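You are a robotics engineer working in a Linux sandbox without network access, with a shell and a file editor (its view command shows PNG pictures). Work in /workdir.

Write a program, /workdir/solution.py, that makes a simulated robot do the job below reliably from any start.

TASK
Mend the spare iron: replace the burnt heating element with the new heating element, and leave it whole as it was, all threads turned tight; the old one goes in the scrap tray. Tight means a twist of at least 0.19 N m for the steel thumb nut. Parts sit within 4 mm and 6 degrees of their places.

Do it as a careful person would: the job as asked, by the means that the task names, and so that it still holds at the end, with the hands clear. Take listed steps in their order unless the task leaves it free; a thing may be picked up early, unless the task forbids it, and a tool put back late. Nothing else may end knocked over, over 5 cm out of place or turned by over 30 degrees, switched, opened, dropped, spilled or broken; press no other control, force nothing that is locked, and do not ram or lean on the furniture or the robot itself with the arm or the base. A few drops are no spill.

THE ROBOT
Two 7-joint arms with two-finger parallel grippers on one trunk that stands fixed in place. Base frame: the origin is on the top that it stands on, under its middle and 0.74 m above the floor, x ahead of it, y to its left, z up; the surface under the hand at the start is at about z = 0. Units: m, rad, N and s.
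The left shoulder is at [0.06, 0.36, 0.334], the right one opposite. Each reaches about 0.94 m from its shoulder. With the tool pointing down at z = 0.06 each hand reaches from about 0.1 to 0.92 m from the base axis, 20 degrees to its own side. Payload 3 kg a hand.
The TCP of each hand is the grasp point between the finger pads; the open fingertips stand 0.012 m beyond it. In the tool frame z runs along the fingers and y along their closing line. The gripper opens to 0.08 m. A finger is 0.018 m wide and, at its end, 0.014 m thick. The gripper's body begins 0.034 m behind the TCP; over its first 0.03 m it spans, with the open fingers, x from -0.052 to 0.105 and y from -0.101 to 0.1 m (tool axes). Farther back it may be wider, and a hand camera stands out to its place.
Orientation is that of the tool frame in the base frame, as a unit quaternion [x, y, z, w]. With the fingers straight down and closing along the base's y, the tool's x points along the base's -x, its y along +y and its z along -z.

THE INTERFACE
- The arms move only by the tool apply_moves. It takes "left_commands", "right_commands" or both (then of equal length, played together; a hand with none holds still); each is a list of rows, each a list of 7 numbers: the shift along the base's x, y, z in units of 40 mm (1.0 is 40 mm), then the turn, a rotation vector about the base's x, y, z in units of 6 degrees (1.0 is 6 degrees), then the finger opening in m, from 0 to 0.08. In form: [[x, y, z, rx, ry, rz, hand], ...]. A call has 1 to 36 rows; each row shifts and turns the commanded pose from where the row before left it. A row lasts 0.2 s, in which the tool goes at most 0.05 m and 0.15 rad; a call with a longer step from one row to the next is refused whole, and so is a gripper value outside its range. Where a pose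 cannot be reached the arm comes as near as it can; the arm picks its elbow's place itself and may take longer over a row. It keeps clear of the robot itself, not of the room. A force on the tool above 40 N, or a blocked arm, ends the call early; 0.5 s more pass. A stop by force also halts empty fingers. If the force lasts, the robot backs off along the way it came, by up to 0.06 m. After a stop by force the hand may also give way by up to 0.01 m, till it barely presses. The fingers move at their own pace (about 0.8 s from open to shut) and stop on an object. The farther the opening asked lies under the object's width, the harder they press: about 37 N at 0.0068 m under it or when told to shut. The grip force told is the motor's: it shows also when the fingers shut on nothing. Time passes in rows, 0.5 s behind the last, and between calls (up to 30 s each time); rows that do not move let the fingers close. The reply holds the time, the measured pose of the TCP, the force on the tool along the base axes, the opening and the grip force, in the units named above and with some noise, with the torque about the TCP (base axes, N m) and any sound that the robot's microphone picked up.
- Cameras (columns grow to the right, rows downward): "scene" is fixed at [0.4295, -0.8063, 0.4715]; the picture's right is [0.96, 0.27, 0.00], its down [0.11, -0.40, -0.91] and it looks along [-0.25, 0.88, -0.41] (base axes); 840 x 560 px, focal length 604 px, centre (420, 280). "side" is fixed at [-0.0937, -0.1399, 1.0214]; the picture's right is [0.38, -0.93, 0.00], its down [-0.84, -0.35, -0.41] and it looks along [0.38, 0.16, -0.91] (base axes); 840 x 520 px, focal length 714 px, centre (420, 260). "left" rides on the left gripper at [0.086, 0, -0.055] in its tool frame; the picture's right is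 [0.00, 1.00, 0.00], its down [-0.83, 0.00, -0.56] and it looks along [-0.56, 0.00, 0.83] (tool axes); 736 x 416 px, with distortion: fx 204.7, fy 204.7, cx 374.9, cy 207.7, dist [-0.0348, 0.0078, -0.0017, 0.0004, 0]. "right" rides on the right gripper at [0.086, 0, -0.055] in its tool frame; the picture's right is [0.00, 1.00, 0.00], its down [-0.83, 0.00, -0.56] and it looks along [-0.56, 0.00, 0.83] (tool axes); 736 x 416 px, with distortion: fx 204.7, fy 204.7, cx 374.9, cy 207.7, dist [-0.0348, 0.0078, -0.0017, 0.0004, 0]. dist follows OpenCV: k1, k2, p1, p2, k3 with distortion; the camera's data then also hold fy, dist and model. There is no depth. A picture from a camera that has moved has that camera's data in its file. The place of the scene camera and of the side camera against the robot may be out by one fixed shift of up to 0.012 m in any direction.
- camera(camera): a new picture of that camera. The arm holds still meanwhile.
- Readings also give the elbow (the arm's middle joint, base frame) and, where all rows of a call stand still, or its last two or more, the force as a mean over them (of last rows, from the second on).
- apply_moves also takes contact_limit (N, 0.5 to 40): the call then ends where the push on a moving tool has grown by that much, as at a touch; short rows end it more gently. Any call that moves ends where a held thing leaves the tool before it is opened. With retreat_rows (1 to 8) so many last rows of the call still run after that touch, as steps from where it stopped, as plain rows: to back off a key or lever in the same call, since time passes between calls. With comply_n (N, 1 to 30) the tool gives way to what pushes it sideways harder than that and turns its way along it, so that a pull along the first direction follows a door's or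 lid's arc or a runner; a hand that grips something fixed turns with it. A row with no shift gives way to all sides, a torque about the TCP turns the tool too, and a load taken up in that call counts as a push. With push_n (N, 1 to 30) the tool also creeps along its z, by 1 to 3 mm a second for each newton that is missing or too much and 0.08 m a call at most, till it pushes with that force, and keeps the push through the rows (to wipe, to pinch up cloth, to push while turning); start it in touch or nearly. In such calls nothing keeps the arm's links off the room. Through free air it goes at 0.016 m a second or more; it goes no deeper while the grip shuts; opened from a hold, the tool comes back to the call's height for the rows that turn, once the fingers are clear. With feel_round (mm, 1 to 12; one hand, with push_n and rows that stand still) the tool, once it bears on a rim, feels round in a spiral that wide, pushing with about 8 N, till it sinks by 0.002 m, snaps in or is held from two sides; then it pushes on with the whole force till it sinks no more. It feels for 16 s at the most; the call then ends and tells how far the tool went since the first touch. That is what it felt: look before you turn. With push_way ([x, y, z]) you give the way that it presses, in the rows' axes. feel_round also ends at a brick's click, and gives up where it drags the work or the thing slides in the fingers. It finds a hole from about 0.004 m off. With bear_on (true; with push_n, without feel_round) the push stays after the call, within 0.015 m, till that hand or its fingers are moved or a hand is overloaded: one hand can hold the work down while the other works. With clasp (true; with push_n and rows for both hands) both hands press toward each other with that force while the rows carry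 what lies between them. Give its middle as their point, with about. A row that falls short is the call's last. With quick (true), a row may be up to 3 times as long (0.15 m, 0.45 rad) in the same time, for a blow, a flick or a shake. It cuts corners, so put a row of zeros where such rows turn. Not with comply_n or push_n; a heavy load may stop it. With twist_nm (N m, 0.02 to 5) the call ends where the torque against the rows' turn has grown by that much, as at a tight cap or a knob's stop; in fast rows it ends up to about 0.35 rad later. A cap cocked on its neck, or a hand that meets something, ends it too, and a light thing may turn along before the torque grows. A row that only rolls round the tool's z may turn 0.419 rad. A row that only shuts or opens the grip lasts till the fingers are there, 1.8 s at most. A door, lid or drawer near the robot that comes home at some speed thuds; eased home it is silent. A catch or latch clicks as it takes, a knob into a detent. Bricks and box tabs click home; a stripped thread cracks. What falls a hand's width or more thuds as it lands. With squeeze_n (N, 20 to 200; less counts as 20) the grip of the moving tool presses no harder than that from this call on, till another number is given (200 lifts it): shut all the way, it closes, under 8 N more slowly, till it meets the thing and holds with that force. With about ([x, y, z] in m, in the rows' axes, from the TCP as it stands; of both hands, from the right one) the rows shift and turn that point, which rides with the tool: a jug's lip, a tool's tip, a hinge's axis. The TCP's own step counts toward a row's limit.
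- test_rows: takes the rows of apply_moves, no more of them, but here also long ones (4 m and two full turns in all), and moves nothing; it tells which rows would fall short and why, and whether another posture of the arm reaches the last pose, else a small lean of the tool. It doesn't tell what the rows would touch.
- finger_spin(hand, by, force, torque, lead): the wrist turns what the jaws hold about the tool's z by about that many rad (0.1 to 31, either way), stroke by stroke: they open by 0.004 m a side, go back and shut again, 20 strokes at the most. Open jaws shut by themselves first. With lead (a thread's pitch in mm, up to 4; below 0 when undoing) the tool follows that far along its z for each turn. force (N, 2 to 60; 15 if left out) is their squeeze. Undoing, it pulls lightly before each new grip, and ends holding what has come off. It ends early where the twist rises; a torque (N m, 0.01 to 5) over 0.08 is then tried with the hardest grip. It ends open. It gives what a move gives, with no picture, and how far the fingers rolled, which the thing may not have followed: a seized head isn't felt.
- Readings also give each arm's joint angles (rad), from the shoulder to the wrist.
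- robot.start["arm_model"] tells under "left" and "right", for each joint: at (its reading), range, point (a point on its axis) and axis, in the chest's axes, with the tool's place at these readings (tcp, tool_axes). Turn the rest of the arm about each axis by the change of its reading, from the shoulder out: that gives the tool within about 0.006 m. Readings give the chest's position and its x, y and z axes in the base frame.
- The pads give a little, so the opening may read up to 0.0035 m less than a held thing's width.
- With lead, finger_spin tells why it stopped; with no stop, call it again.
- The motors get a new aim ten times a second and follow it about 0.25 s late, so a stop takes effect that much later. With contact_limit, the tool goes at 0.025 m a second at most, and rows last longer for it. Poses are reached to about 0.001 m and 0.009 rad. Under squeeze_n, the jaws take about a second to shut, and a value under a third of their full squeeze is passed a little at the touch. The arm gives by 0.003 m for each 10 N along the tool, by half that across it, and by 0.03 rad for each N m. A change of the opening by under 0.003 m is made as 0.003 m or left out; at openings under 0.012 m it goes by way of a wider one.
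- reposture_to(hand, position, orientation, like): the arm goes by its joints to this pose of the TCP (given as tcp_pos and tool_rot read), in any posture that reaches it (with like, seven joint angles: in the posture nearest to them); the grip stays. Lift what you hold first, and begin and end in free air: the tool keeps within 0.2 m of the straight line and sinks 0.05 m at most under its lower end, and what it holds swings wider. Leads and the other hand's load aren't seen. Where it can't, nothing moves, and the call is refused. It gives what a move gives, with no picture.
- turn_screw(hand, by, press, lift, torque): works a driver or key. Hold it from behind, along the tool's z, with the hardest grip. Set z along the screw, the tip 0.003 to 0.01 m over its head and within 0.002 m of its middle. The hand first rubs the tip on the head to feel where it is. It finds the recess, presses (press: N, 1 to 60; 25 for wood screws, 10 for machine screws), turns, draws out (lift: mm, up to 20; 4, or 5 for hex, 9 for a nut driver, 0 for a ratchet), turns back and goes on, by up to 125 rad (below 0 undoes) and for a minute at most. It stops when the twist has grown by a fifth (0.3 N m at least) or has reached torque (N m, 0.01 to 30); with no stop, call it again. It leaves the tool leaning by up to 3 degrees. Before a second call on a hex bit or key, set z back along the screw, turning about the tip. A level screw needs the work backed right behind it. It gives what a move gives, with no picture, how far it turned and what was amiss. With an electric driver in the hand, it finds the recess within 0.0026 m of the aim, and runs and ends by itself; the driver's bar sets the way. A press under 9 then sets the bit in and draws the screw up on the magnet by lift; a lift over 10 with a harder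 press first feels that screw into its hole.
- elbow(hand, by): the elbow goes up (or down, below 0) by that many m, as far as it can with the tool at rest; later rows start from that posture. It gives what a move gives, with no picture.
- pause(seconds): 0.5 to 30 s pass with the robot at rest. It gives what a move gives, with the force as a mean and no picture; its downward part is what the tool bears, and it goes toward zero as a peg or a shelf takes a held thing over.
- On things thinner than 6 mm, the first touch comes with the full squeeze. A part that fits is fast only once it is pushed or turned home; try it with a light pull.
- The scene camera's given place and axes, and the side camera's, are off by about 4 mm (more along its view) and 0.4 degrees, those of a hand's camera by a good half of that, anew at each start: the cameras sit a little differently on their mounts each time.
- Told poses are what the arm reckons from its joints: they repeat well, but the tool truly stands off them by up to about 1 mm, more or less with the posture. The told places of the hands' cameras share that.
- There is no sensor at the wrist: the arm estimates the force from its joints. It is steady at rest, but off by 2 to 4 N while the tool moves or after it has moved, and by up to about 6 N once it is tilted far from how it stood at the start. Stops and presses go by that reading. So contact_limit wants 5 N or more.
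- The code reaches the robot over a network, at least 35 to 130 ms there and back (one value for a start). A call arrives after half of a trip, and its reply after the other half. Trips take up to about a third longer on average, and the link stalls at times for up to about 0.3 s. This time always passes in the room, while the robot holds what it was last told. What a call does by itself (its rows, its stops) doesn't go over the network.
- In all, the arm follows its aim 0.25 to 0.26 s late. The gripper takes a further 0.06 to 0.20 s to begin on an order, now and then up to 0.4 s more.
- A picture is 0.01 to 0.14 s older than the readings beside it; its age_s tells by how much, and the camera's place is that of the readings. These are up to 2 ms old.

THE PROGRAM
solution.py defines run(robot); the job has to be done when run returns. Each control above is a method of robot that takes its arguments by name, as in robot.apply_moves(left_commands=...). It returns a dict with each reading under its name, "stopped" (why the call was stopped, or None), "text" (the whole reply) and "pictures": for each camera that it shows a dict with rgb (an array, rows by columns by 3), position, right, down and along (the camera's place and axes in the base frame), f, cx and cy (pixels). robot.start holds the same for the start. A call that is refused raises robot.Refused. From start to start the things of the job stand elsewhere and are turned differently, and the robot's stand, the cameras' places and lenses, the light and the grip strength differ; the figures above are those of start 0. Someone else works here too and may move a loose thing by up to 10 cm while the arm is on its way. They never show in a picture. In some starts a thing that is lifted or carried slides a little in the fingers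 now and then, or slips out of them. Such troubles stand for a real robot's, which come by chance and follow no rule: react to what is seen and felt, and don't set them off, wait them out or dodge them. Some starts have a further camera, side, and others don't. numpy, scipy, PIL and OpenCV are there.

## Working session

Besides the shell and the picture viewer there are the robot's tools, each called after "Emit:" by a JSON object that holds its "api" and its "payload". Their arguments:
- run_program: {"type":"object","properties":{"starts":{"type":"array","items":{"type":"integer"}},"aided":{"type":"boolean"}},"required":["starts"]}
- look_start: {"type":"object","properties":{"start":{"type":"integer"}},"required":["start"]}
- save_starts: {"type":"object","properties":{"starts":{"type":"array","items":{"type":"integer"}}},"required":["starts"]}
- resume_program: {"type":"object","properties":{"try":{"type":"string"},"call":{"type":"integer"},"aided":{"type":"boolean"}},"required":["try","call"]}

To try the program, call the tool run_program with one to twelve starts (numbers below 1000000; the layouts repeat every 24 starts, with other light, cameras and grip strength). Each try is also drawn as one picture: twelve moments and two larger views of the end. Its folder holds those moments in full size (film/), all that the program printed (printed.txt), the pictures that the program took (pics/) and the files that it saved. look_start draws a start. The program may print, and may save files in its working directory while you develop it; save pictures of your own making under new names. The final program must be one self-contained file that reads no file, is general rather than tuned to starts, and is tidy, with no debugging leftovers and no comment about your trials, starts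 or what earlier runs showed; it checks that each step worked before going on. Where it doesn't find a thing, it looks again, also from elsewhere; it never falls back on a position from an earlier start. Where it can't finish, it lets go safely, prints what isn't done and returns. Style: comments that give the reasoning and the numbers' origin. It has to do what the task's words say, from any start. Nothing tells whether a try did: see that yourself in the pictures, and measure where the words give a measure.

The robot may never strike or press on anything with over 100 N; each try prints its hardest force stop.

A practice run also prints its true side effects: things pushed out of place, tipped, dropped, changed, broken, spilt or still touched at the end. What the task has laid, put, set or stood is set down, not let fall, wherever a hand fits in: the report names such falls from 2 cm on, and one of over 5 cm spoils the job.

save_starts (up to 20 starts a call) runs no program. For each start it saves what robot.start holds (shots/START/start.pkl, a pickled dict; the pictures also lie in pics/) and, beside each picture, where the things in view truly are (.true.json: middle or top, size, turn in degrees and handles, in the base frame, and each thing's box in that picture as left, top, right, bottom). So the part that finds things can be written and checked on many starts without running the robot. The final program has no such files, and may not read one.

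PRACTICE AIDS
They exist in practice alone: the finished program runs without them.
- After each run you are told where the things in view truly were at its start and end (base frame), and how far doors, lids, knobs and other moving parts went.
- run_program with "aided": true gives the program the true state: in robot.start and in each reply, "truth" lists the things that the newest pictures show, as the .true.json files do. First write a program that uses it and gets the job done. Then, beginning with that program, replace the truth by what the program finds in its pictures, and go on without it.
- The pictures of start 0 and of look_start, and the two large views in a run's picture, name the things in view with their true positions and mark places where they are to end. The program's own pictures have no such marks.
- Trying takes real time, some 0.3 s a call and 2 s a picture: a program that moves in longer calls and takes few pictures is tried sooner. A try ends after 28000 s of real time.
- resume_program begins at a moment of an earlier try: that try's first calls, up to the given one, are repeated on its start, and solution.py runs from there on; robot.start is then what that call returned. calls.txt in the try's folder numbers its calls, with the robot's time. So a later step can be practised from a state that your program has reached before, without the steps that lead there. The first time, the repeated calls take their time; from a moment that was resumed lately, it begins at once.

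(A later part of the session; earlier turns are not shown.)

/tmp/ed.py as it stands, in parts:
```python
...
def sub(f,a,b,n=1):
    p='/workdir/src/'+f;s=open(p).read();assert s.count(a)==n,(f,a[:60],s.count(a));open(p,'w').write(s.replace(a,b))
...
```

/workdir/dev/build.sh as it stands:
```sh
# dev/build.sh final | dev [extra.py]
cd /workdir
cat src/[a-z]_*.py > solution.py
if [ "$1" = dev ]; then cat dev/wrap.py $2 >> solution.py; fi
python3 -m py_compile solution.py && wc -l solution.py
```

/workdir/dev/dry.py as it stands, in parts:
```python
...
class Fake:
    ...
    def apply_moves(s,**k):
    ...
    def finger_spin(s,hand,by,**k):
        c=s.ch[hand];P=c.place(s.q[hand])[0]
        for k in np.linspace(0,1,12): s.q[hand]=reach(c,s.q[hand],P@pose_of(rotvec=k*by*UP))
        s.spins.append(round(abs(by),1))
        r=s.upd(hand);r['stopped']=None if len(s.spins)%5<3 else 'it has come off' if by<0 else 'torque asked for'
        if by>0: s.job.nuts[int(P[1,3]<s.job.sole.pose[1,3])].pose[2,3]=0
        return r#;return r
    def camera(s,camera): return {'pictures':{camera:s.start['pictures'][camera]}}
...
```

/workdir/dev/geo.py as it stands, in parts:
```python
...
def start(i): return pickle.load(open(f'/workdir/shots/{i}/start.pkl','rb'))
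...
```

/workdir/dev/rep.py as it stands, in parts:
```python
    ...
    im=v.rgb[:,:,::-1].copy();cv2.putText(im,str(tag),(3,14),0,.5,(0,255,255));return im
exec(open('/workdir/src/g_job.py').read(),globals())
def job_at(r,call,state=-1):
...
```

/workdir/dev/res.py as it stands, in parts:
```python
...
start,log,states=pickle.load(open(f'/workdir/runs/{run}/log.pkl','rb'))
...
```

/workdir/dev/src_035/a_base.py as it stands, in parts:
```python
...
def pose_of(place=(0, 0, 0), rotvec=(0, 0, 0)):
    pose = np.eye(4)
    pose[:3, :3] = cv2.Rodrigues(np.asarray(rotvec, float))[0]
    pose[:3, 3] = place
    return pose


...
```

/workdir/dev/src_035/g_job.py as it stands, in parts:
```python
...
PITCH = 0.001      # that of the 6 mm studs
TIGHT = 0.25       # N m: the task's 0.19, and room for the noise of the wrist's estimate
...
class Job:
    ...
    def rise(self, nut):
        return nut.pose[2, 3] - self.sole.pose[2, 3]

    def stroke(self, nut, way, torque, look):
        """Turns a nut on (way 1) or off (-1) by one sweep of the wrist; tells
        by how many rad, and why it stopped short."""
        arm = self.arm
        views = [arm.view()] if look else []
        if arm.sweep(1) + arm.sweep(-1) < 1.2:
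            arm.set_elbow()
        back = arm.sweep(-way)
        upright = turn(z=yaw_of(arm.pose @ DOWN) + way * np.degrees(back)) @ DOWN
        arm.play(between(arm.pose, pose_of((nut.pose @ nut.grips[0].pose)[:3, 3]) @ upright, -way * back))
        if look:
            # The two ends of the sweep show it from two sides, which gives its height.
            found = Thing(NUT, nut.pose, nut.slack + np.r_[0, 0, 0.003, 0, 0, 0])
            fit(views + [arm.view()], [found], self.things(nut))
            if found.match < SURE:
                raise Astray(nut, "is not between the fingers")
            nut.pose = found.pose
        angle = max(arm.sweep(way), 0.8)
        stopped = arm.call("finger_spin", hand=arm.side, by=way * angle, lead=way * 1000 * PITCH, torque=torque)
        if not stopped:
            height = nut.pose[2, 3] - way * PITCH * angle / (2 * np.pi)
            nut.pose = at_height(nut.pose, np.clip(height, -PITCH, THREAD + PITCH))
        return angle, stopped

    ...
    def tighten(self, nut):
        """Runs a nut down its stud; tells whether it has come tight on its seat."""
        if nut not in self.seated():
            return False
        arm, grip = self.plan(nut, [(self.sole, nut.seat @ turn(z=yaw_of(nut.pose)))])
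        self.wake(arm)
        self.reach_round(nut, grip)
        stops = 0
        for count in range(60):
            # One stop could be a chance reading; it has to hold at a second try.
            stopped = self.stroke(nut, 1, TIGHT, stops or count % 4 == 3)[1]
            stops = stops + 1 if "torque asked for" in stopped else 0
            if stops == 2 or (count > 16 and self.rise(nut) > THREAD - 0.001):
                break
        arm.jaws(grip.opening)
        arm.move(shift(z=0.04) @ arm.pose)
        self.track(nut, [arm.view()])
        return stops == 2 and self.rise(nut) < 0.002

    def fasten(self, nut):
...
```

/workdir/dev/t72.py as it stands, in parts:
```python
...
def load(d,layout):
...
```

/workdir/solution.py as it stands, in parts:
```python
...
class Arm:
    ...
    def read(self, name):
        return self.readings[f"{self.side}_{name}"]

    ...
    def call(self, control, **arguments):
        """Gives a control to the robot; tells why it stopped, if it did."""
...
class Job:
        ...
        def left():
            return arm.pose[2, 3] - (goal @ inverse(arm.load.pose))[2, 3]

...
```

```bash
cd /workdir/dev && cat > t84.py <<'E'
import glob,pickle,re,collections
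seen=collections.Counter()
for f in sorted(glob.glob('/workdir/runs/0[23]*/log.pkl')):
    try: start,log,states=pickle.load(open(f,'rb'))
    except Exception as e: continue
    s='';last=0
    for n,(name,k,r) in enumerate(log):
        if name=='finger_spin' and k['by']>0:
            if n-last>7:s+='|'
            last=n;t=r.get('stopped') or ''
            seen[re.sub(r'[\d.]+','#',t)]+=1
            s+='.' if not t else 'T' if 'torque asked' in t else 's'
    if s:print(f.split('/')[3],re.sub(r'\.{6,}',lambda m:f'({len(m[0])})',s))
for k,v in seen.items():print(v,k)
E
python3 t84.py; cat res.py; grep -n finger_spin ../runs/035_start142/calls.txt | tail -26 | cut -d: -f2 | cut -d' ' -f1,2 | tr '\n' ';'
```

```text
024_start0 |(20)TT
024_start1 |(19)TT|(19)TT
024_start6 |(18)TT|(19)TT
025_start0 |(19)T.TT|(24)TT|TT
025_start14 |(19)TT|(19)T.T(7)T.TT|..TT
025_start17 |(19)T.TT|(25)TT|TT
025_start20 |(18)TT
025_start21 |(22)T.T.T.T..TT|(24)TT|TT
025_start22 |(19)TT|(20)TT|.TT
025_start3 |(18)T.TT|(21)TT|TT
027_start15 |(19)TT|(25)T.T..TT|TT
027_start16 |(19)TT|(19)TT|TT
027_start2 |(19)TT|(25)TT|TT
027_start20 |(19)TT|(19)TT|TT
027_start9 |(18)TT|(22)TT|TT
028_start10 |(18)TT|(21)TT|TT
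028_start11 |(19)TT|(21)TT|T.TT
028_start13 |(19)TT|(24)TT|TT
028_start18 |(20)T.T.TT|(25)TT|T.TT
028_start19 |(19)TT|(24)TT|.TT
028_start23 |(19)TT|(19)TT|TT
028_start7 |(38)TT|(20)T.T..T.TT|TT
029_start12 |(19)TT|(24)T(12)TT|.T....TT
029_start24 |(19)T.TT|(24)TT|.T...TT
029_start28 |(20)TT|(25)TT|TT
029_start29 |(19)TT|(19)T..T.TT|TT
029_start32 |(19)TT|(21)TT|.TT
029_start33 |(22)TT|(22)T..TT|.T..TT
029_start36 |(19)TT|(24)T....TT|TT
029_start5 |(19)TT|(19)TT|TT
030_start100 |(19)TT|(24)TT|TT
030_start101 |(19)TT|(19)TT|TT
030_start102 |(19)TT|(19)TT|TT
030_start104 |(19)TT|(22)TT|.TT
030_start105 |(22)T.....TT|(21)TT|...T..TT
030_start106 |(19)TT|(21)TT|TT
030_start107 |(19)TT|(29)T.T...T....TT|T..TT
030_start108 |(19)TT|(25)TT|TT
030_start109 |(22)TT|(24)T..TT|..T.T...T..T.TT
030_start110 |(19)T.TT|(19)T.T..T.TT|...T.....TT
030_start111 |(20)TT|(26)TT|T...T.T.TT
034_start113 |(19)TT|(24)TT|TT
034_start119 |(19)TT|(19)TT|.T.TT
034_start127 |(32)T.T.T....TT|(19)T.TT|TT
1929 
304 the twist at the wrist rose to the torque asked for
# python3 dev/res.py RUN CALL extra.py : dev build that restores the job's state as last saved before CALL, then runs go(job) of extra.py
import sys,pickle,subprocess
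run,call,extra=sys.argv[1],int(sys.argv[2]),sys.argv[3]
start,log,states=pickle.load(open(f'/workdir/runs/{run}/log.pkl','rb'))
s=[x for x in states if x[2]['call']<=call][-1][2]
st={k:v for k,v in start.items() if k not in('pictures','truth','text')}
for _,_,r in log[:call]: st.update({k:v for k,v in r.items() if k not in('pictures','truth','text')})
src=f'''
BASE_START = {st!r}
BASE_STATE = {s!r}
_init = Job.__init__


def _resumed(self, robot):
    robot.start = {{**BASE_START, **robot.start}}
    _init(self, robot)
    for t, p in zip((self.bench, self.mat, self.sole, self.tray, self.leaflet, *self.parts), BASE_STATE['poses']):
        t.pose = None if p is None else np.array(p)
    for a, m in zip((self.left, self.right), BASE_STATE['mounts']):
        a.mount[:], a.calibrated, a.opening = m
    for part, asides in zip(self.parts, BASE_STATE.get('asides', ())):
        if len(asides) == 1:
            part.asides = [np.array(p) for p in asides]
    self.arm = self.left


Job.__init__ = _resumed
''' + open(extra).read() + '\nJob.mend = go\n'
open('/tmp/extra.py','w').write(src)
subprocess.run(['sh','/workdir/dev/build.sh','dev','/tmp/extra.py'])
657 2119.5;659 2136.8;663 2154.6;674 2177.0;676 2197.9;678 2215.1;682 2235.6;684 2252.5;688 2281.9;690 2304.2;694 2321.6;698 2340.8;700 2360.2;704 2380.6;708 2400.9;712 2421.4;714 2439.1;718 2459.7;722 2483.0;724 2500.7;728 2522.1;730 2540.1;734 2560.4;736 2583.0;738 2600.9;742 2619.1;
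```

```bash
cd /workdir && cat src/a_base.py > solution.py && cat >> solution.py <<'E'

def run(robot):
    st = dict(robot.start)
    def pose(): return pose_of(st['left_tcp_pos'], Rotation.from_quat(st['left_tool_rot']).as_rotvec())
    def nut():
        r = robot.camera(camera='left'); st.update(r)
        ns = [t for t in r['truth'] if 'nut' in t['name']]
        n = min(ns, key=lambda t: np.linalg.norm(np.array(t['centre'])[:2] - pose()[:2, 3]))
        h = [t for t in r['truth'] if 'handle' in t['name']]
        return np.array(n['centre']), n['yaw'], h[0]['yaw'] if h else None
    c, y0, h0 = nut()
    print('start', st['left_tcp_pos'], st['left_joint angles'], st['left_gripper_width'], c, y0, h0, robot.start.get('stopped'))
    def back(to):
        roll = st['left_joint angles'][6] - to
        n = int(abs(roll) / 0.14) + 1
        d = (np.r_[c[:2], 0.1425] - pose()[:3, 3]) * [1, 1, 1] / 0.04 / n
        st.update(robot.apply_moves(left_commands=[[*d, 0, 0, -np.degrees(roll) / 6 / n, 0.0425]] * n + [[0] * 6 + [0.0425]] * 2))
    q = st['left_joint angles'][6]
    to = min(q + 1.0, 1.9)
    for force in (15,) * 6 + (22,) * 6 + (30,) * 6:
        back(to)
        t = st['t']
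        r = robot.finger_spin(hand='left', by=1.5, lead=1, torque=0.25, force=force); st.update(r)
        dt = r['t'] - t
        c, y, h = nut()
        print(force, f"{dt:.1f}s rolled {to - st['left_joint angles'][6]:.2f}", r['stopped'], 'nut', y, 'handle', h, c)
    print(r['text'][:900])
    # how much twist it holds against undoing
    back(to - 1.0)
    st.update(robot.apply_moves(left_commands=[[0] * 6 + [0.0]] * 6, squeeze_n=200))
    m = []
    for k in range(16):
        r = robot.apply_moves(left_commands=[[0, 0, 0, 0, 0, 0.12 * (k > 1), 0.0]] + [[0] * 7] * 2)
        m.append(round(float(np.mean([robot.pause(seconds=0.5)['left_moment'][2] for _ in range(3)])), 3))
    print('grip', r['left_finger_force'], 'moment while undoing', m, nut())
E
python3 -m py_compile solution.py; python3 - <<'E'
import json,glob
print(json.load(open(sorted(glob.glob('/workdir/shots/*/pics/*left.true.json'))[0]))if 0 else open(sorted(glob.glob('/workdir/shots/*/pics/*left*.true.json'))[0]).read()[:400])
E
grep -n "truth" dev/wrap.py | head -5; sed -n 1,14p dev/geo.py
```

```text
{"time_s": 0.0, "things": [{"name": "heating element", "centre": [0.257, -0.294, 0.019], "size": [0.166, 0.076, 0.026], "yaw": 140.0, "tilt": 0, "foot_top_z": [0.006, 0.032], "box": [83, -6, 156, 95]}, {"name": "iron cover", "centre": [0.235, -0.047, 0.044], "size": [0.21, 0.109, 0.052], "yaw": -90.0, "tilt": 0, "foot_top_z": [0.018, 0.07], "box": [192, -6, 348, 58]}, {"name": "iron handle", "cent
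8:STD = ('hardest', 'stops so', 't:', 'left_', 'right_', 'chest', 'left joints', 'right joints', 'truth', 'taken', 'stopped')
13:        s.r, s.start, s.Refused, s.log, s.truth, s.t, s.keep = robot, robot.start, robot.Refused, [], [], 0, keep
24:            s.truth = r.get('truth', s.truth) if r.get('pictures') else s.truth
51:def vs_truth(part, pose=None):
54:    c = [t for t in ROBOT.truth if t['name'] == NAMES.get(part.name)]
import pickle,cv2,numpy as np,json,glob
def proj(c,P):
    d=np.asarray(P,float)-c['position'];z=d@c['along'];x=d@c['right']/z;y=d@c['down']/z
    if 'dist' in c:
        k1,k2,p1,p2,k3=c['dist'];r2=x*x+y*y;f=1+k1*r2+k2*r2**2+k3*r2**3
        x,y=x*f+2*p1*x*y+p2*(r2+2*x*x),y*f+p1*(r2+2*y*y)+2*p2*x*y
    return np.stack([c['cx']+c['f']*x,c['cy']+c.get('fy',c['f'])*y],-1)
def ray(c,u,v):
    K=np.array([[c['f'],0,c['cx']],[0,c.get('fy',c['f']),c['cy']],[0,0,1]])
    x,y=cv2.undistortPointsIter(np.array([[[u,v]]],float),K,np.array(c.get('dist',np.zeros(5))),None,None,(3,50,1e-9)).ravel()
    d=c['along']+x*c['right']+y*c['down'];return d/np.linalg.norm(d)
def onz(c,u,v,z):
    d=ray(c,u,v);return c['position']+d*(z-c['position'][2])/d[2]
def tri(obs):
```

Emit:
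{"api": "resume_program", "payload": {"try": "035_start142", "call": 676, "aided": true}}

```text
start 142: the program ran to its end; ended at 2523 s after 122 calls; force stops 0; side effects: si nut1 is still touched; picture: runs/036_start142/film.png
truly, at the start (base frame, m): heating element middle [0.357, -0.408, 0.019], turned 156.0 degrees; iron cover middle [0.285, -0.097, 0.044], turned -90.0 degrees; iron handle middle [0.285, -0.091, 0.089], turned -90.0 degrees; steel thumb nut middle [0.285, -0.042, 0.134], turned -90.0 degrees; steel thumb nut middle [0.285, -0.14, 0.134], turned -90.0 degrees; scrap top [0.347, 0.203, 0.004], turned -84.0 degrees; spare iron leaflet middle [0.573, -0.166, 0.133], turned -87.0 degrees; spare part board middle [0.36, -0.365, 0.004], turned -82.0 degrees; scrap tray middle [0.347, 0.203, 0.015], turned -84.0 degrees; olive t-shirt middle [0.423, -0.596, 0.049], its own corners (two of the hem, then the upper outer ends) [[0.44, -0.675, 0.006], [0.411, -0.58, 0.005], [0.531, -0.667, 0.017], [0.367, -0.66, 0.005]], the middle of its top edge [0.46, -0.513, 0.011], 11% lying open; spare iron sole middle [0.285, -0.1, 0.074], turned -90.0 degrees; tee tub middle [0.44, -0.595, 0.04], turned -90.0 degrees; repair mat middle [0.285, -0.1, 0.008], turned -90.0 degrees
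truly, at the end (base frame, m): heating element middle [0.283, -0.086, 0.029], turned -90.0 degrees; iron cover middle [0.283, -0.097, 0.044], turned -91.0 degrees; iron handle middle [0.284, -0.091, 0.089], turned -91.0 degrees; steel thumb nut middle [0.285, -0.041, 0.134], turned 71.0 degrees; steel thumb nut middle [0.284, -0.139, 0.134], turned 96.0 degrees; burnt heating element middle [0.349, 0.19, 0.015], turned -84.0 degrees; scrap top [0.347, 0.203, 0.004], turned -84.0 degrees; spare iron sole middle [0.284, -0.099, 0.075], turned -91.0 degrees; repair mat middle [0.285, -0.1, 0.008], turned -90.0 degrees; olive t-shirt middle [0.423, -0.596, 0.049], its own corners (two of the hem, then the upper outer ends) [[0.44, -0.675, 0.006], [0.411, -0.58, 0.005], [0.531, -0.667, 0.017], [0.367, -0.66, 0.005]], the middle of its top edge [0.46, -0.513, 0.011], 11% lying open; tee tub middle [0.44, -0.595, 0.04], turned -90.0 degrees; pressing cloth middle [0.218, -0.613, 0.023], its own corners [[0.171, -0.691, 0.026], [0.27, -0.686, 0.01], [0.263, -0.538, 0.03], [0.129, -0.554, 0.029]], 31% lying open; spare part board middle [0.36, -0.365, 0.004], turned -82.0 degrees; cloth dish middle [0.22, -0.62, 0.013], turned -90.0 degrees; spare iron leaflet middle [0.573, -0.166, 0.133], turned -87.0 degrees; scrap tray middle [0.347, 0.203, 0.015], turned -84.0 degrees
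truly, parts that move: door lever turns from 0 (shut) to 40 (open) degrees: -0 at the start, -0 to -0 on the way, -0 at the end
.17 the twist at the wrist rose to the torque asked for nut 99.0 handle -91.0 [ 0.284 -0.139  0.134]
22 12.1s rolled 0.22 the twist at the wrist rose to the torque asked for nut 99.0 handle -91.0 [ 0.284 -0.139  0.134]
22 12.4s rolled 0.22 the twist at the wrist rose to the torque asked for nut 99.0 handle -91.0 [ 0.284 -0.139  0.134]
22 12.4s rolled 0.22 the twist at the wrist rose to the torque asked for nut 99.0 handle -91.0 [ 0.284 -0.139  0.134]
22 12.7s rolled 0.21 the twist at the wrist rose to the torque asked for nut 99.0 handle -91.0 [ 0.284 -0.139  0.134]
22 13.0s rolled 0.22 the twist at the wrist rose to the torque asked for nut 98.0 handle -91.0 [ 0.284 -0.139  0.134]
30 12.6s rolled 0.20 the twist at the wrist rose to the torque asked for nut 97.0 handle -91.0 [ 0.284 -0.139  0.134]
30 12.4s rolled 0.22 the twist at the wrist rose to the torque asked for nut 96.0 handle -91.0 [ 0.284 -0.139  0.134]
30 12.7s rolled 0.23 the twist at the wrist rose to the torque asked for nut 96.0 handle -91.0 [ 0.284 -0.139  0.134]
30 12.4s rolled 0.23 the twist at the wrist rose to the torque asked for nut 95.0 handle -91.0 [ 0.284 -0.139  0.134]
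30 12.8s rolled 0.24 the twist at the wrist rose to the torque asked for nut 95.0 handle -91.0 [ 0.284 -0.139  0.134]
30 13.3s rolled 0.25 the twist at the wrist rose to the torque asked for nut 95.0 handle -91.0 [ 0.284 -0.139  0.134]
t: 2444.2
left_tcp_pos: [0.2838, -0.1387, 0.1419]
left_tool_rot: [0.686, 0.727, 0.001, -0.001]
left_contact_force: [-0.7, -0.3, 1.2]
left_mean force: [-0.71, -0.24, 1.18]
left_moment: [0.16, -0.22, -0.43]
left_gripper_width: 0.0395
left_finger_force: 0.1
left_joint angles: [-0.876, -0.661, 2.005, 2.176, 0.836, 0.848, -0.92]
left_elbow: [-0.0242, 0.1419, 0.5622]
right_tcp_pos: [0.3795, -0.6301, 0.2392]
right_tool_rot: [0.304, 0.953, 0.003, 0.001]
right_contact_force: [-0.2, -0.4, 3.1]
right_mean force: [-0.14, -0.32, 3.0]
right_moment: [-0.1, 0.24, -0.16]
right_gripper_width: 0.049
right_finger_force: 0.0
right_joint angles: [0.562, -0.756, -1.246, 2.55, -0.827, 1.066, 0.527]
right_elbow: [-0.066, -0.531, 0.582]
chest position: [-0.0, 0.0001, 0.334]
chest axes: [[1.0, 0.0, 0.0], [0.0, 1.0, 0.0], [0.0, 0.0, 1.0]]
fingers rolled: 0.192
strokes: 2
stopped: the twist at the wrist rose to the 
grip 45.4 moment while undoing [-0.377, -0.367, -0.43, -0.41, -0.41, -0.37, -0.297, -0.29, -0.247, -0.3, -0.393, -0.397, -0.457, -0.477, -0.477, -0.473] (array([ 0.284, -0.139,  0.134]), 96.0, -91.0)
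```

```bash
cd /workdir && cp solution.py dev/squeeze_test.py && cp dev/final_035.py solution.py; cat runs/036_*/printed.txt | cut -c1-420
```

```text
start [0.2837, -0.1388, 0.1426] [-1.018, -0.511, 2.168, 2.199, 0.628, 0.744, -1.67] 0.0403 [ 0.284 -0.139  0.134] 105.0 -91.0 None
15 9.0s rolled 1.48 None nut 104.0 handle -91.0 [ 0.284 -0.139  0.134]
15 9.0s rolled 1.51 None nut 104.0 handle -91.0 [ 0.284 -0.139  0.134]
15 9.3s rolled 1.51 None nut 103.0 handle -91.0 [ 0.284 -0.139  0.134]
15 9.3s rolled 1.49 None nut 103.0 handle -91.0 [ 0.284 -0.139  0.134]
15 9.3s rolled 1.50 None nut 102.0 handle -91.0 [ 0.284 -0.139  0.134]
15 9.4s rolled 1.50 None nut 102.0 handle -91.0 [ 0.284 -0.139  0.134]
22 12.1s rolled 0.17 the twist at the wrist rose to the torque asked for nut 99.0 handle -91.0 [ 0.284 -0.139  0.134]
22 12.1s rolled 0.22 the twist at the wrist rose to the torque asked for nut 99.0 handle -91.0 [ 0.284 -0.139  0.134]
22 12.4s rolled 0.22 the twist at the wrist rose to the torque asked for nut 99.0 handle -91.0 [ 0.284 -0.139  0.134]
22 12.4s rolled 0.22 the twist at the wrist rose to the torque asked for nut 99.0 handle -91.0 [ 0.284 -0.139  0.134]
22 12.7s rolled 0.21 the twist at the wrist rose to the torque asked for nut 99.0 handle -91.0 [ 0.284 -0.139  0.134]
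22 13.0s rolled 0.22 the twist at the wrist rose to the torque asked for nut 98.0 handle -91.0 [ 0.284 -0.139  0.134]
30 12.6s rolled 0.20 the twist at the wrist rose to the torque asked for nut 97.0 handle -91.0 [ 0.284 -0.139  0.134]
30 12.4s rolled 0.22 the twist at the wrist rose to the torque asked for nut 96.0 handle -91.0 [ 0.284 -0.139  0.134]
30 12.7s rolled 0.23 the twist at the wrist rose to the torque asked for nut 96.0 handle -91.0 [ 0.284 -0.139  0.134]
30 12.4s rolled 0.23 the twist at the wrist rose to the torque asked for nut 95.0 handle -91.0 [ 0.284 -0.139  0.134]
30 12.8s rolled 0.24 the twist at the wrist rose to the torque asked for nut 95.0 handle -91.0 [ 0.284 -0.139  0.134]
30 13.3s rolled 0.25 the twist at the wrist rose to the torque asked for nut 95.0 handle -91.0 [ 0.284 -0.139  0.134]
t: 2444.2
left_tcp_pos: [0.2838, -0.1387, 0.1419]
left_tool_rot: [0.686, 0.727, 0.001, -0.001]
left_contact_force: [-0.7, -0.3, 1.2]
left_mean force: [-0.71, -0.24, 1.18]
left_moment: [0.16, -0.22, -0.43]
left_gripper_width: 0.0395
left_finger_force: 0.1
left_joint angles: [-0.876, -0.661, 2.005, 2.176, 0.836, 0.848, -0.92]
left_elbow: [-0.0242, 0.1419, 0.5622]
right_tcp_pos: [0.3795, -0.6301, 0.2392]
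right_tool_rot: [0.304, 0.953, 0.003, 0.001]
right_contact_force: [-0.2, -0.4, 3.1]
right_mean force: [-0.14, -0.32, 3.0]
right_moment: [-0.1, 0.24, -0.16]
right_gripper_width: 0.049
right_finger_force: 0.0
right_joint angles: [0.562, -0.756, -1.246, 2.55, -0.827, 1.066, 0.527]
right_elbow: [-0.066, -0.531, 0.582]
chest position: [-0.0, 0.0001, 0.334]
chest axes: [[1.0, 0.0, 0.0], [0.0, 1.0, 0.0], [0.0, 0.0, 1.0]]
fingers rolled: 0.192
strokes: 2
stopped: the twist at the wrist rose to the 
grip 45.4 moment while undoing [-0.377, -0.367, -0.43, -0.41, -0.41, -0.37, -0.297, -0.29, -0.247, -0.3, -0.393, -0.397, -0.457, -0.477, -0.477, -0.473] (array([ 0.284, -0.139,  0.134]), 96.0, -91.0)
```

```bash
cd /workdir && cat src/a_base.py > solution.py && cat >> solution.py <<'E'

def run(robot):
    st = dict(robot.start)
    out = open('out.txt', 'w')
    def say(*a): print(*a, file=out, flush=True)
    def pose(): return pose_of(st['left_tcp_pos'], Rotation.from_quat(st['left_tool_rot']).as_rotvec())
    def nut():
        r = robot.camera(camera='left'); st.update(r)
        ns = [t for t in r['truth'] if 'nut' in t['name']]
        n = min(ns, key=lambda t: np.linalg.norm(np.array(t['centre'])[:2] - pose()[:2, 3]))
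        h = [t for t in r['truth'] if 'handle' in t['name']]
        return np.array(n['centre']), n['yaw'] - (h[0]['yaw'] + 91 if h else 0)
    c, y = nut()
    def back(to):
        roll = st['left_joint angles'][6] - to
        n = int(abs(roll) / 0.14) + 1
        d = (np.r_[c[:2], 0.1425] - pose()[:3, 3]) / 0.04 / n
        st.update(robot.apply_moves(left_commands=[[*d, 0, 0, -np.degrees(roll) / 6 / n, 0.0425]] * n + [[0] * 6 + [0.0425]] * 2))
    def loosen():
        y = nut()[1]
        back(-1.6)
        robot.apply_moves(left_commands=[[0] * 7] * 6, squeeze_n=200)
        st.update(robot.apply_moves(left_commands=[[0, 0, 0, 0, 0, (165 - y) / 6 / 20, 0]] * 20 + [[0] * 7] * 2))
    say('start', y)
    for rep in range(3):
        loosen()
        curve = []
        for k in range(19):
            r = robot.apply_moves(left_commands=[[0, 0, 0, 0, 0, -0.36, 0.0]] * 2)
            c, y = nut()
            curve.append((int(y), r['left_moment'][2]))
        say('curve', curve)
    for torque, force in [(0.1, 25), (0.15, 25), (0.19, 25), (0.19, 25)] + [(0.25, 15), (0.25, 25)] * 4 + [(0.3, 25), (0.3, 25), (0.35, 25)]:
        loosen()
        res = []
        for k in range(3):
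            back(-0.6)
            r = robot.finger_spin(hand='left', by=1.5, lead=1, torque=torque, force=force); st.update(r)
            c, y = nut()
            res.append((int(y), (r['stopped'] or '.').replace('the twist at the wrist rose to the torque asked for', 'T')))
        say(torque, force, res)
E
python3 -m py_compile solution.py; cp solution.py dev/twist_test.py
```

```text
(no output)
```

Emit:
{"api": "resume_program", "payload": {"try": "035_start142", "call": 676, "aided": true}}

```text
start 142: the program ran to its end; ended at 3117 s after 322 calls; force stops 0; side effects: none; picture: runs/037_start142/film.png
truly, at the start (base frame, m): heating element middle [0.357, -0.408, 0.019], turned 156.0 degrees; iron cover middle [0.285, -0.097, 0.044], turned -90.0 degrees; iron handle middle [0.285, -0.091, 0.089], turned -90.0 degrees; steel thumb nut middle [0.285, -0.042, 0.134], turned -90.0 degrees; steel thumb nut middle [0.285, -0.14, 0.134], turned -90.0 degrees; scrap top [0.347, 0.203, 0.004], turned -84.0 degrees; spare iron leaflet middle [0.573, -0.166, 0.133], turned -87.0 degrees; spare part board middle [0.36, -0.365, 0.004], turned -82.0 degrees; scrap tray middle [0.347, 0.203, 0.015], turned -84.0 degrees; olive t-shirt middle [0.423, -0.596, 0.049], its own corners (two of the hem, then the upper outer ends) [[0.44, -0.675, 0.006], [0.411, -0.58, 0.005], [0.531, -0.667, 0.017], [0.367, -0.66, 0.005]], the middle of its top edge [0.46, -0.513, 0.011], 11% lying open; spare iron sole middle [0.285, -0.1, 0.074], turned -90.0 degrees; tee tub middle [0.44, -0.595, 0.04], turned -90.0 degrees; repair mat middle [0.285, -0.1, 0.008], turned -90.0 degrees
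truly, at the end (base frame, m): heating element middle [0.283, -0.088, 0.029], turned -92.0 degrees; iron cover middle [0.283, -0.099, 0.044], turned -92.0 degrees; iron handle middle [0.283, -0.093, 0.089], turned -93.0 degrees; steel thumb nut middle [0.286, -0.043, 0.134], turned 69.0 degrees; steel thumb nut middle [0.282, -0.141, 0.134], turned 95.0 degrees; burnt heating element middle [0.349, 0.19, 0.015], turned -84.0 degrees; scrap top [0.347, 0.203, 0.004], turned -84.0 degrees; spare iron sole middle [0.284, -0.101, 0.074], turned -92.0 degrees; repair mat middle [0.285, -0.101, 0.008], turned -90.0 degrees; olive t-shirt middle [0.423, -0.596, 0.049], its own corners (two of the hem, then the upper outer ends) [[0.44, -0.675, 0.006], [0.411, -0.58, 0.005], [0.531, -0.667, 0.017], [0.367, -0.66, 0.005]], the middle of its top edge [0.46, -0.513, 0.011], 11% lying open; tee tub middle [0.44, -0.595, 0.04], turned -90.0 degrees; pressing cloth middle [0.218, -0.613, 0.023], its own corners [[0.171, -0.691, 0.026], [0.27, -0.686, 0.01], [0.263, -0.538, 0.03], [0.129, -0.554, 0.029]], 31% lying open; spare part board middle [0.36, -0.365, 0.004], turned -82.0 degrees; cloth dish middle [0.22, -0.62, 0.013], turned -90.0 degrees; spare iron leaflet middle [0.573, -0.166, 0.133], turned -87.0 degrees; scrap tray middle [0.347, 0.203, 0.015], turned -84.0 degrees
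truly, parts that move: door lever turns from 0 (shut) to 40 (open) degrees: -0 at the start, -0 to -0 on the way, -0 at the end
```

```bash
cd /workdir && cp dev/final_035.py solution.py; cat runs/037_*/out.txt | cut -c1-420
```

```text
start 105.0
curve [(159, -0.5), (155, -0.41), (151, -0.56), (146, -0.38), (142, -0.31), (138, -0.29), (133, -0.3), (129, -0.32), (125, -0.4), (121, -0.38), (117, -0.42), (113, -0.35), (109, -0.23), (108, -0.27), (108, -0.27), (108, -0.27), (106, -0.15), (102, -0.22), (99, 0.07)]
curve [(142, -0.31), (138, -0.28), (133, -0.35), (129, -0.25), (125, -0.26), (120, -0.22), (116, -0.22), (112, -0.16), (108, -0.09), (104, -0.07), (100, -0.07), (97, 0.08), (93, 0.08), (90, 0.19), (89, 0.13), (89, 0.05), (88, 0.09), (88, -0.08), (88, -0.17)]
curve [(144, -0.37), (140, -0.42), (136, -0.21), (132, -0.31), (128, -0.34), (123, -0.32), (119, -0.22), (115, -0.1), (111, -0.15), (107, -0.25), (103, 0.02), (99, 0.03), (96, 0.03), (92, 0.04), (89, 0.13), (89, 0.04), (89, 0.07), (89, 0.01), (89, -0.12)]
0.1 25 [(109, 'T'), (109, 'T'), (108, 'T')]
0.15 25 [(114, 'T'), (105, 'T'), (103, 'T')]
0.19 25 [(104, 'T'), (103, 'T'), (101, 'T')]
0.19 25 [(103, 'T'), (101, 'T'), (99, 'T')]
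0.25 15 [(103, 'T'), (103, 'T'), (103, 'T')]
0.25 25 [(101, 'T'), (100, 'T'), (100, 'T')]
0.25 15 [(105, '.'), (102, 'T'), (102, 'T')]
0.25 25 [(102, 'T'), (99, 'T'), (99, 'T')]
0.25 15 [(104, '.'), (102, 'T'), (102, 'T')]
0.25 25 [(101, 'T'), (99, 'T'), (98, 'T')]
0.25 15 [(105, '.'), (102, 'T'), (102, 'T')]
0.25 25 [(100, 'T'), (98, 'T'), (98, 'T')]
0.3 25 [(102, '.'), (99, 'T'), (98, 'T')]
0.3 25 [(103, '.'), (99, 'T'), (100, '.')]
0.35 25 [(100, 'T'), (98, '.'), (97, '.')]
```

```bash
cd /workdir/dev && cat > /tmp/e.py <<'E'
from ed import *
sub('g_job.py','''        stopped = arm.call("finger_spin", hand=arm.side, by=way * angle, lead=way * 1000 * PITCH, torque=torque)
''','''        # The usual 15 N run a nut along its thread, but slide over a tight one with the twist hardly felt.
        stopped = arm.call("finger_spin", hand=arm.side, by=way * angle, lead=way * 1000 * PITCH, torque=torque,
                           force=25 if self.rise(nut) < 2 * PITCH else 15)
''')
sub('g_job.py','''            # One stop could be a chance reading; it has to hold at a second try.
            stopped = self.stroke(nut, 1, TIGHT, stops or count % 4 == 3)[1]
            stops = stops + 1 if "torque asked for" in stopped else 0
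''','''            # One stop could be a chance reading; a second has to bear it out.
            stops += "torque asked for" in self.stroke(nut, 1, TIGHT, stops or count % 4 == 3)[1]
''')
sub('g_job.py','''        return stops == 2 and self.rise(nut) < 0.002
''','''        return stops == 2 and self.rise(nut) < 2 * PITCH
''')
E
grep -q "force=25" ../src/g_job.py || PYTHONPATH=. python3 /tmp/e.py; cd /workdir; sh dev/build.sh final; awk 'length>120' solution.py | wc -l; diff dev/final_035.py solution.py; cp solution.py dev/final_038.py; grep -n -i -E "truth|open\(|print\(|pickle|start [0-9]|trial|run [0-9]" solution.py
```

```text
1804 solution.py
0
1651c1651,1653
<         stopped = arm.call("finger_spin", hand=arm.side, by=way * angle, lead=way * 1000 * PITCH, torque=torque)
---
>         # The usual 15 N run a nut along its thread, but slide over a tight one with the twist hardly felt.
>         stopped = arm.call("finger_spin", hand=arm.side, by=way * angle, lead=way * 1000 * PITCH, torque=torque,
>                            force=25 if self.rise(nut) < 2 * PITCH else 15)
1686,1688c1688,1689
<             # One stop could be a chance reading; it has to hold at a second try.
<             stopped = self.stroke(nut, 1, TIGHT, stops or count % 4 == 3)[1]
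<             stops = stops + 1 if "torque asked for" in stopped else 0
---
>             # One stop could be a chance reading; a second has to bear it out.
>             stops += "torque asked for" in self.stroke(nut, 1, TIGHT, stops or count % 4 == 3)[1]
1694c1695
<         return stops == 2 and self.rise(nut) < 0.002
---
>         return stops == 2 and self.rise(nut) < 2 * PITCH
1801:        print(f"Stopped because {trouble}. Not done: {'; '.join(job.undone)}.")
```

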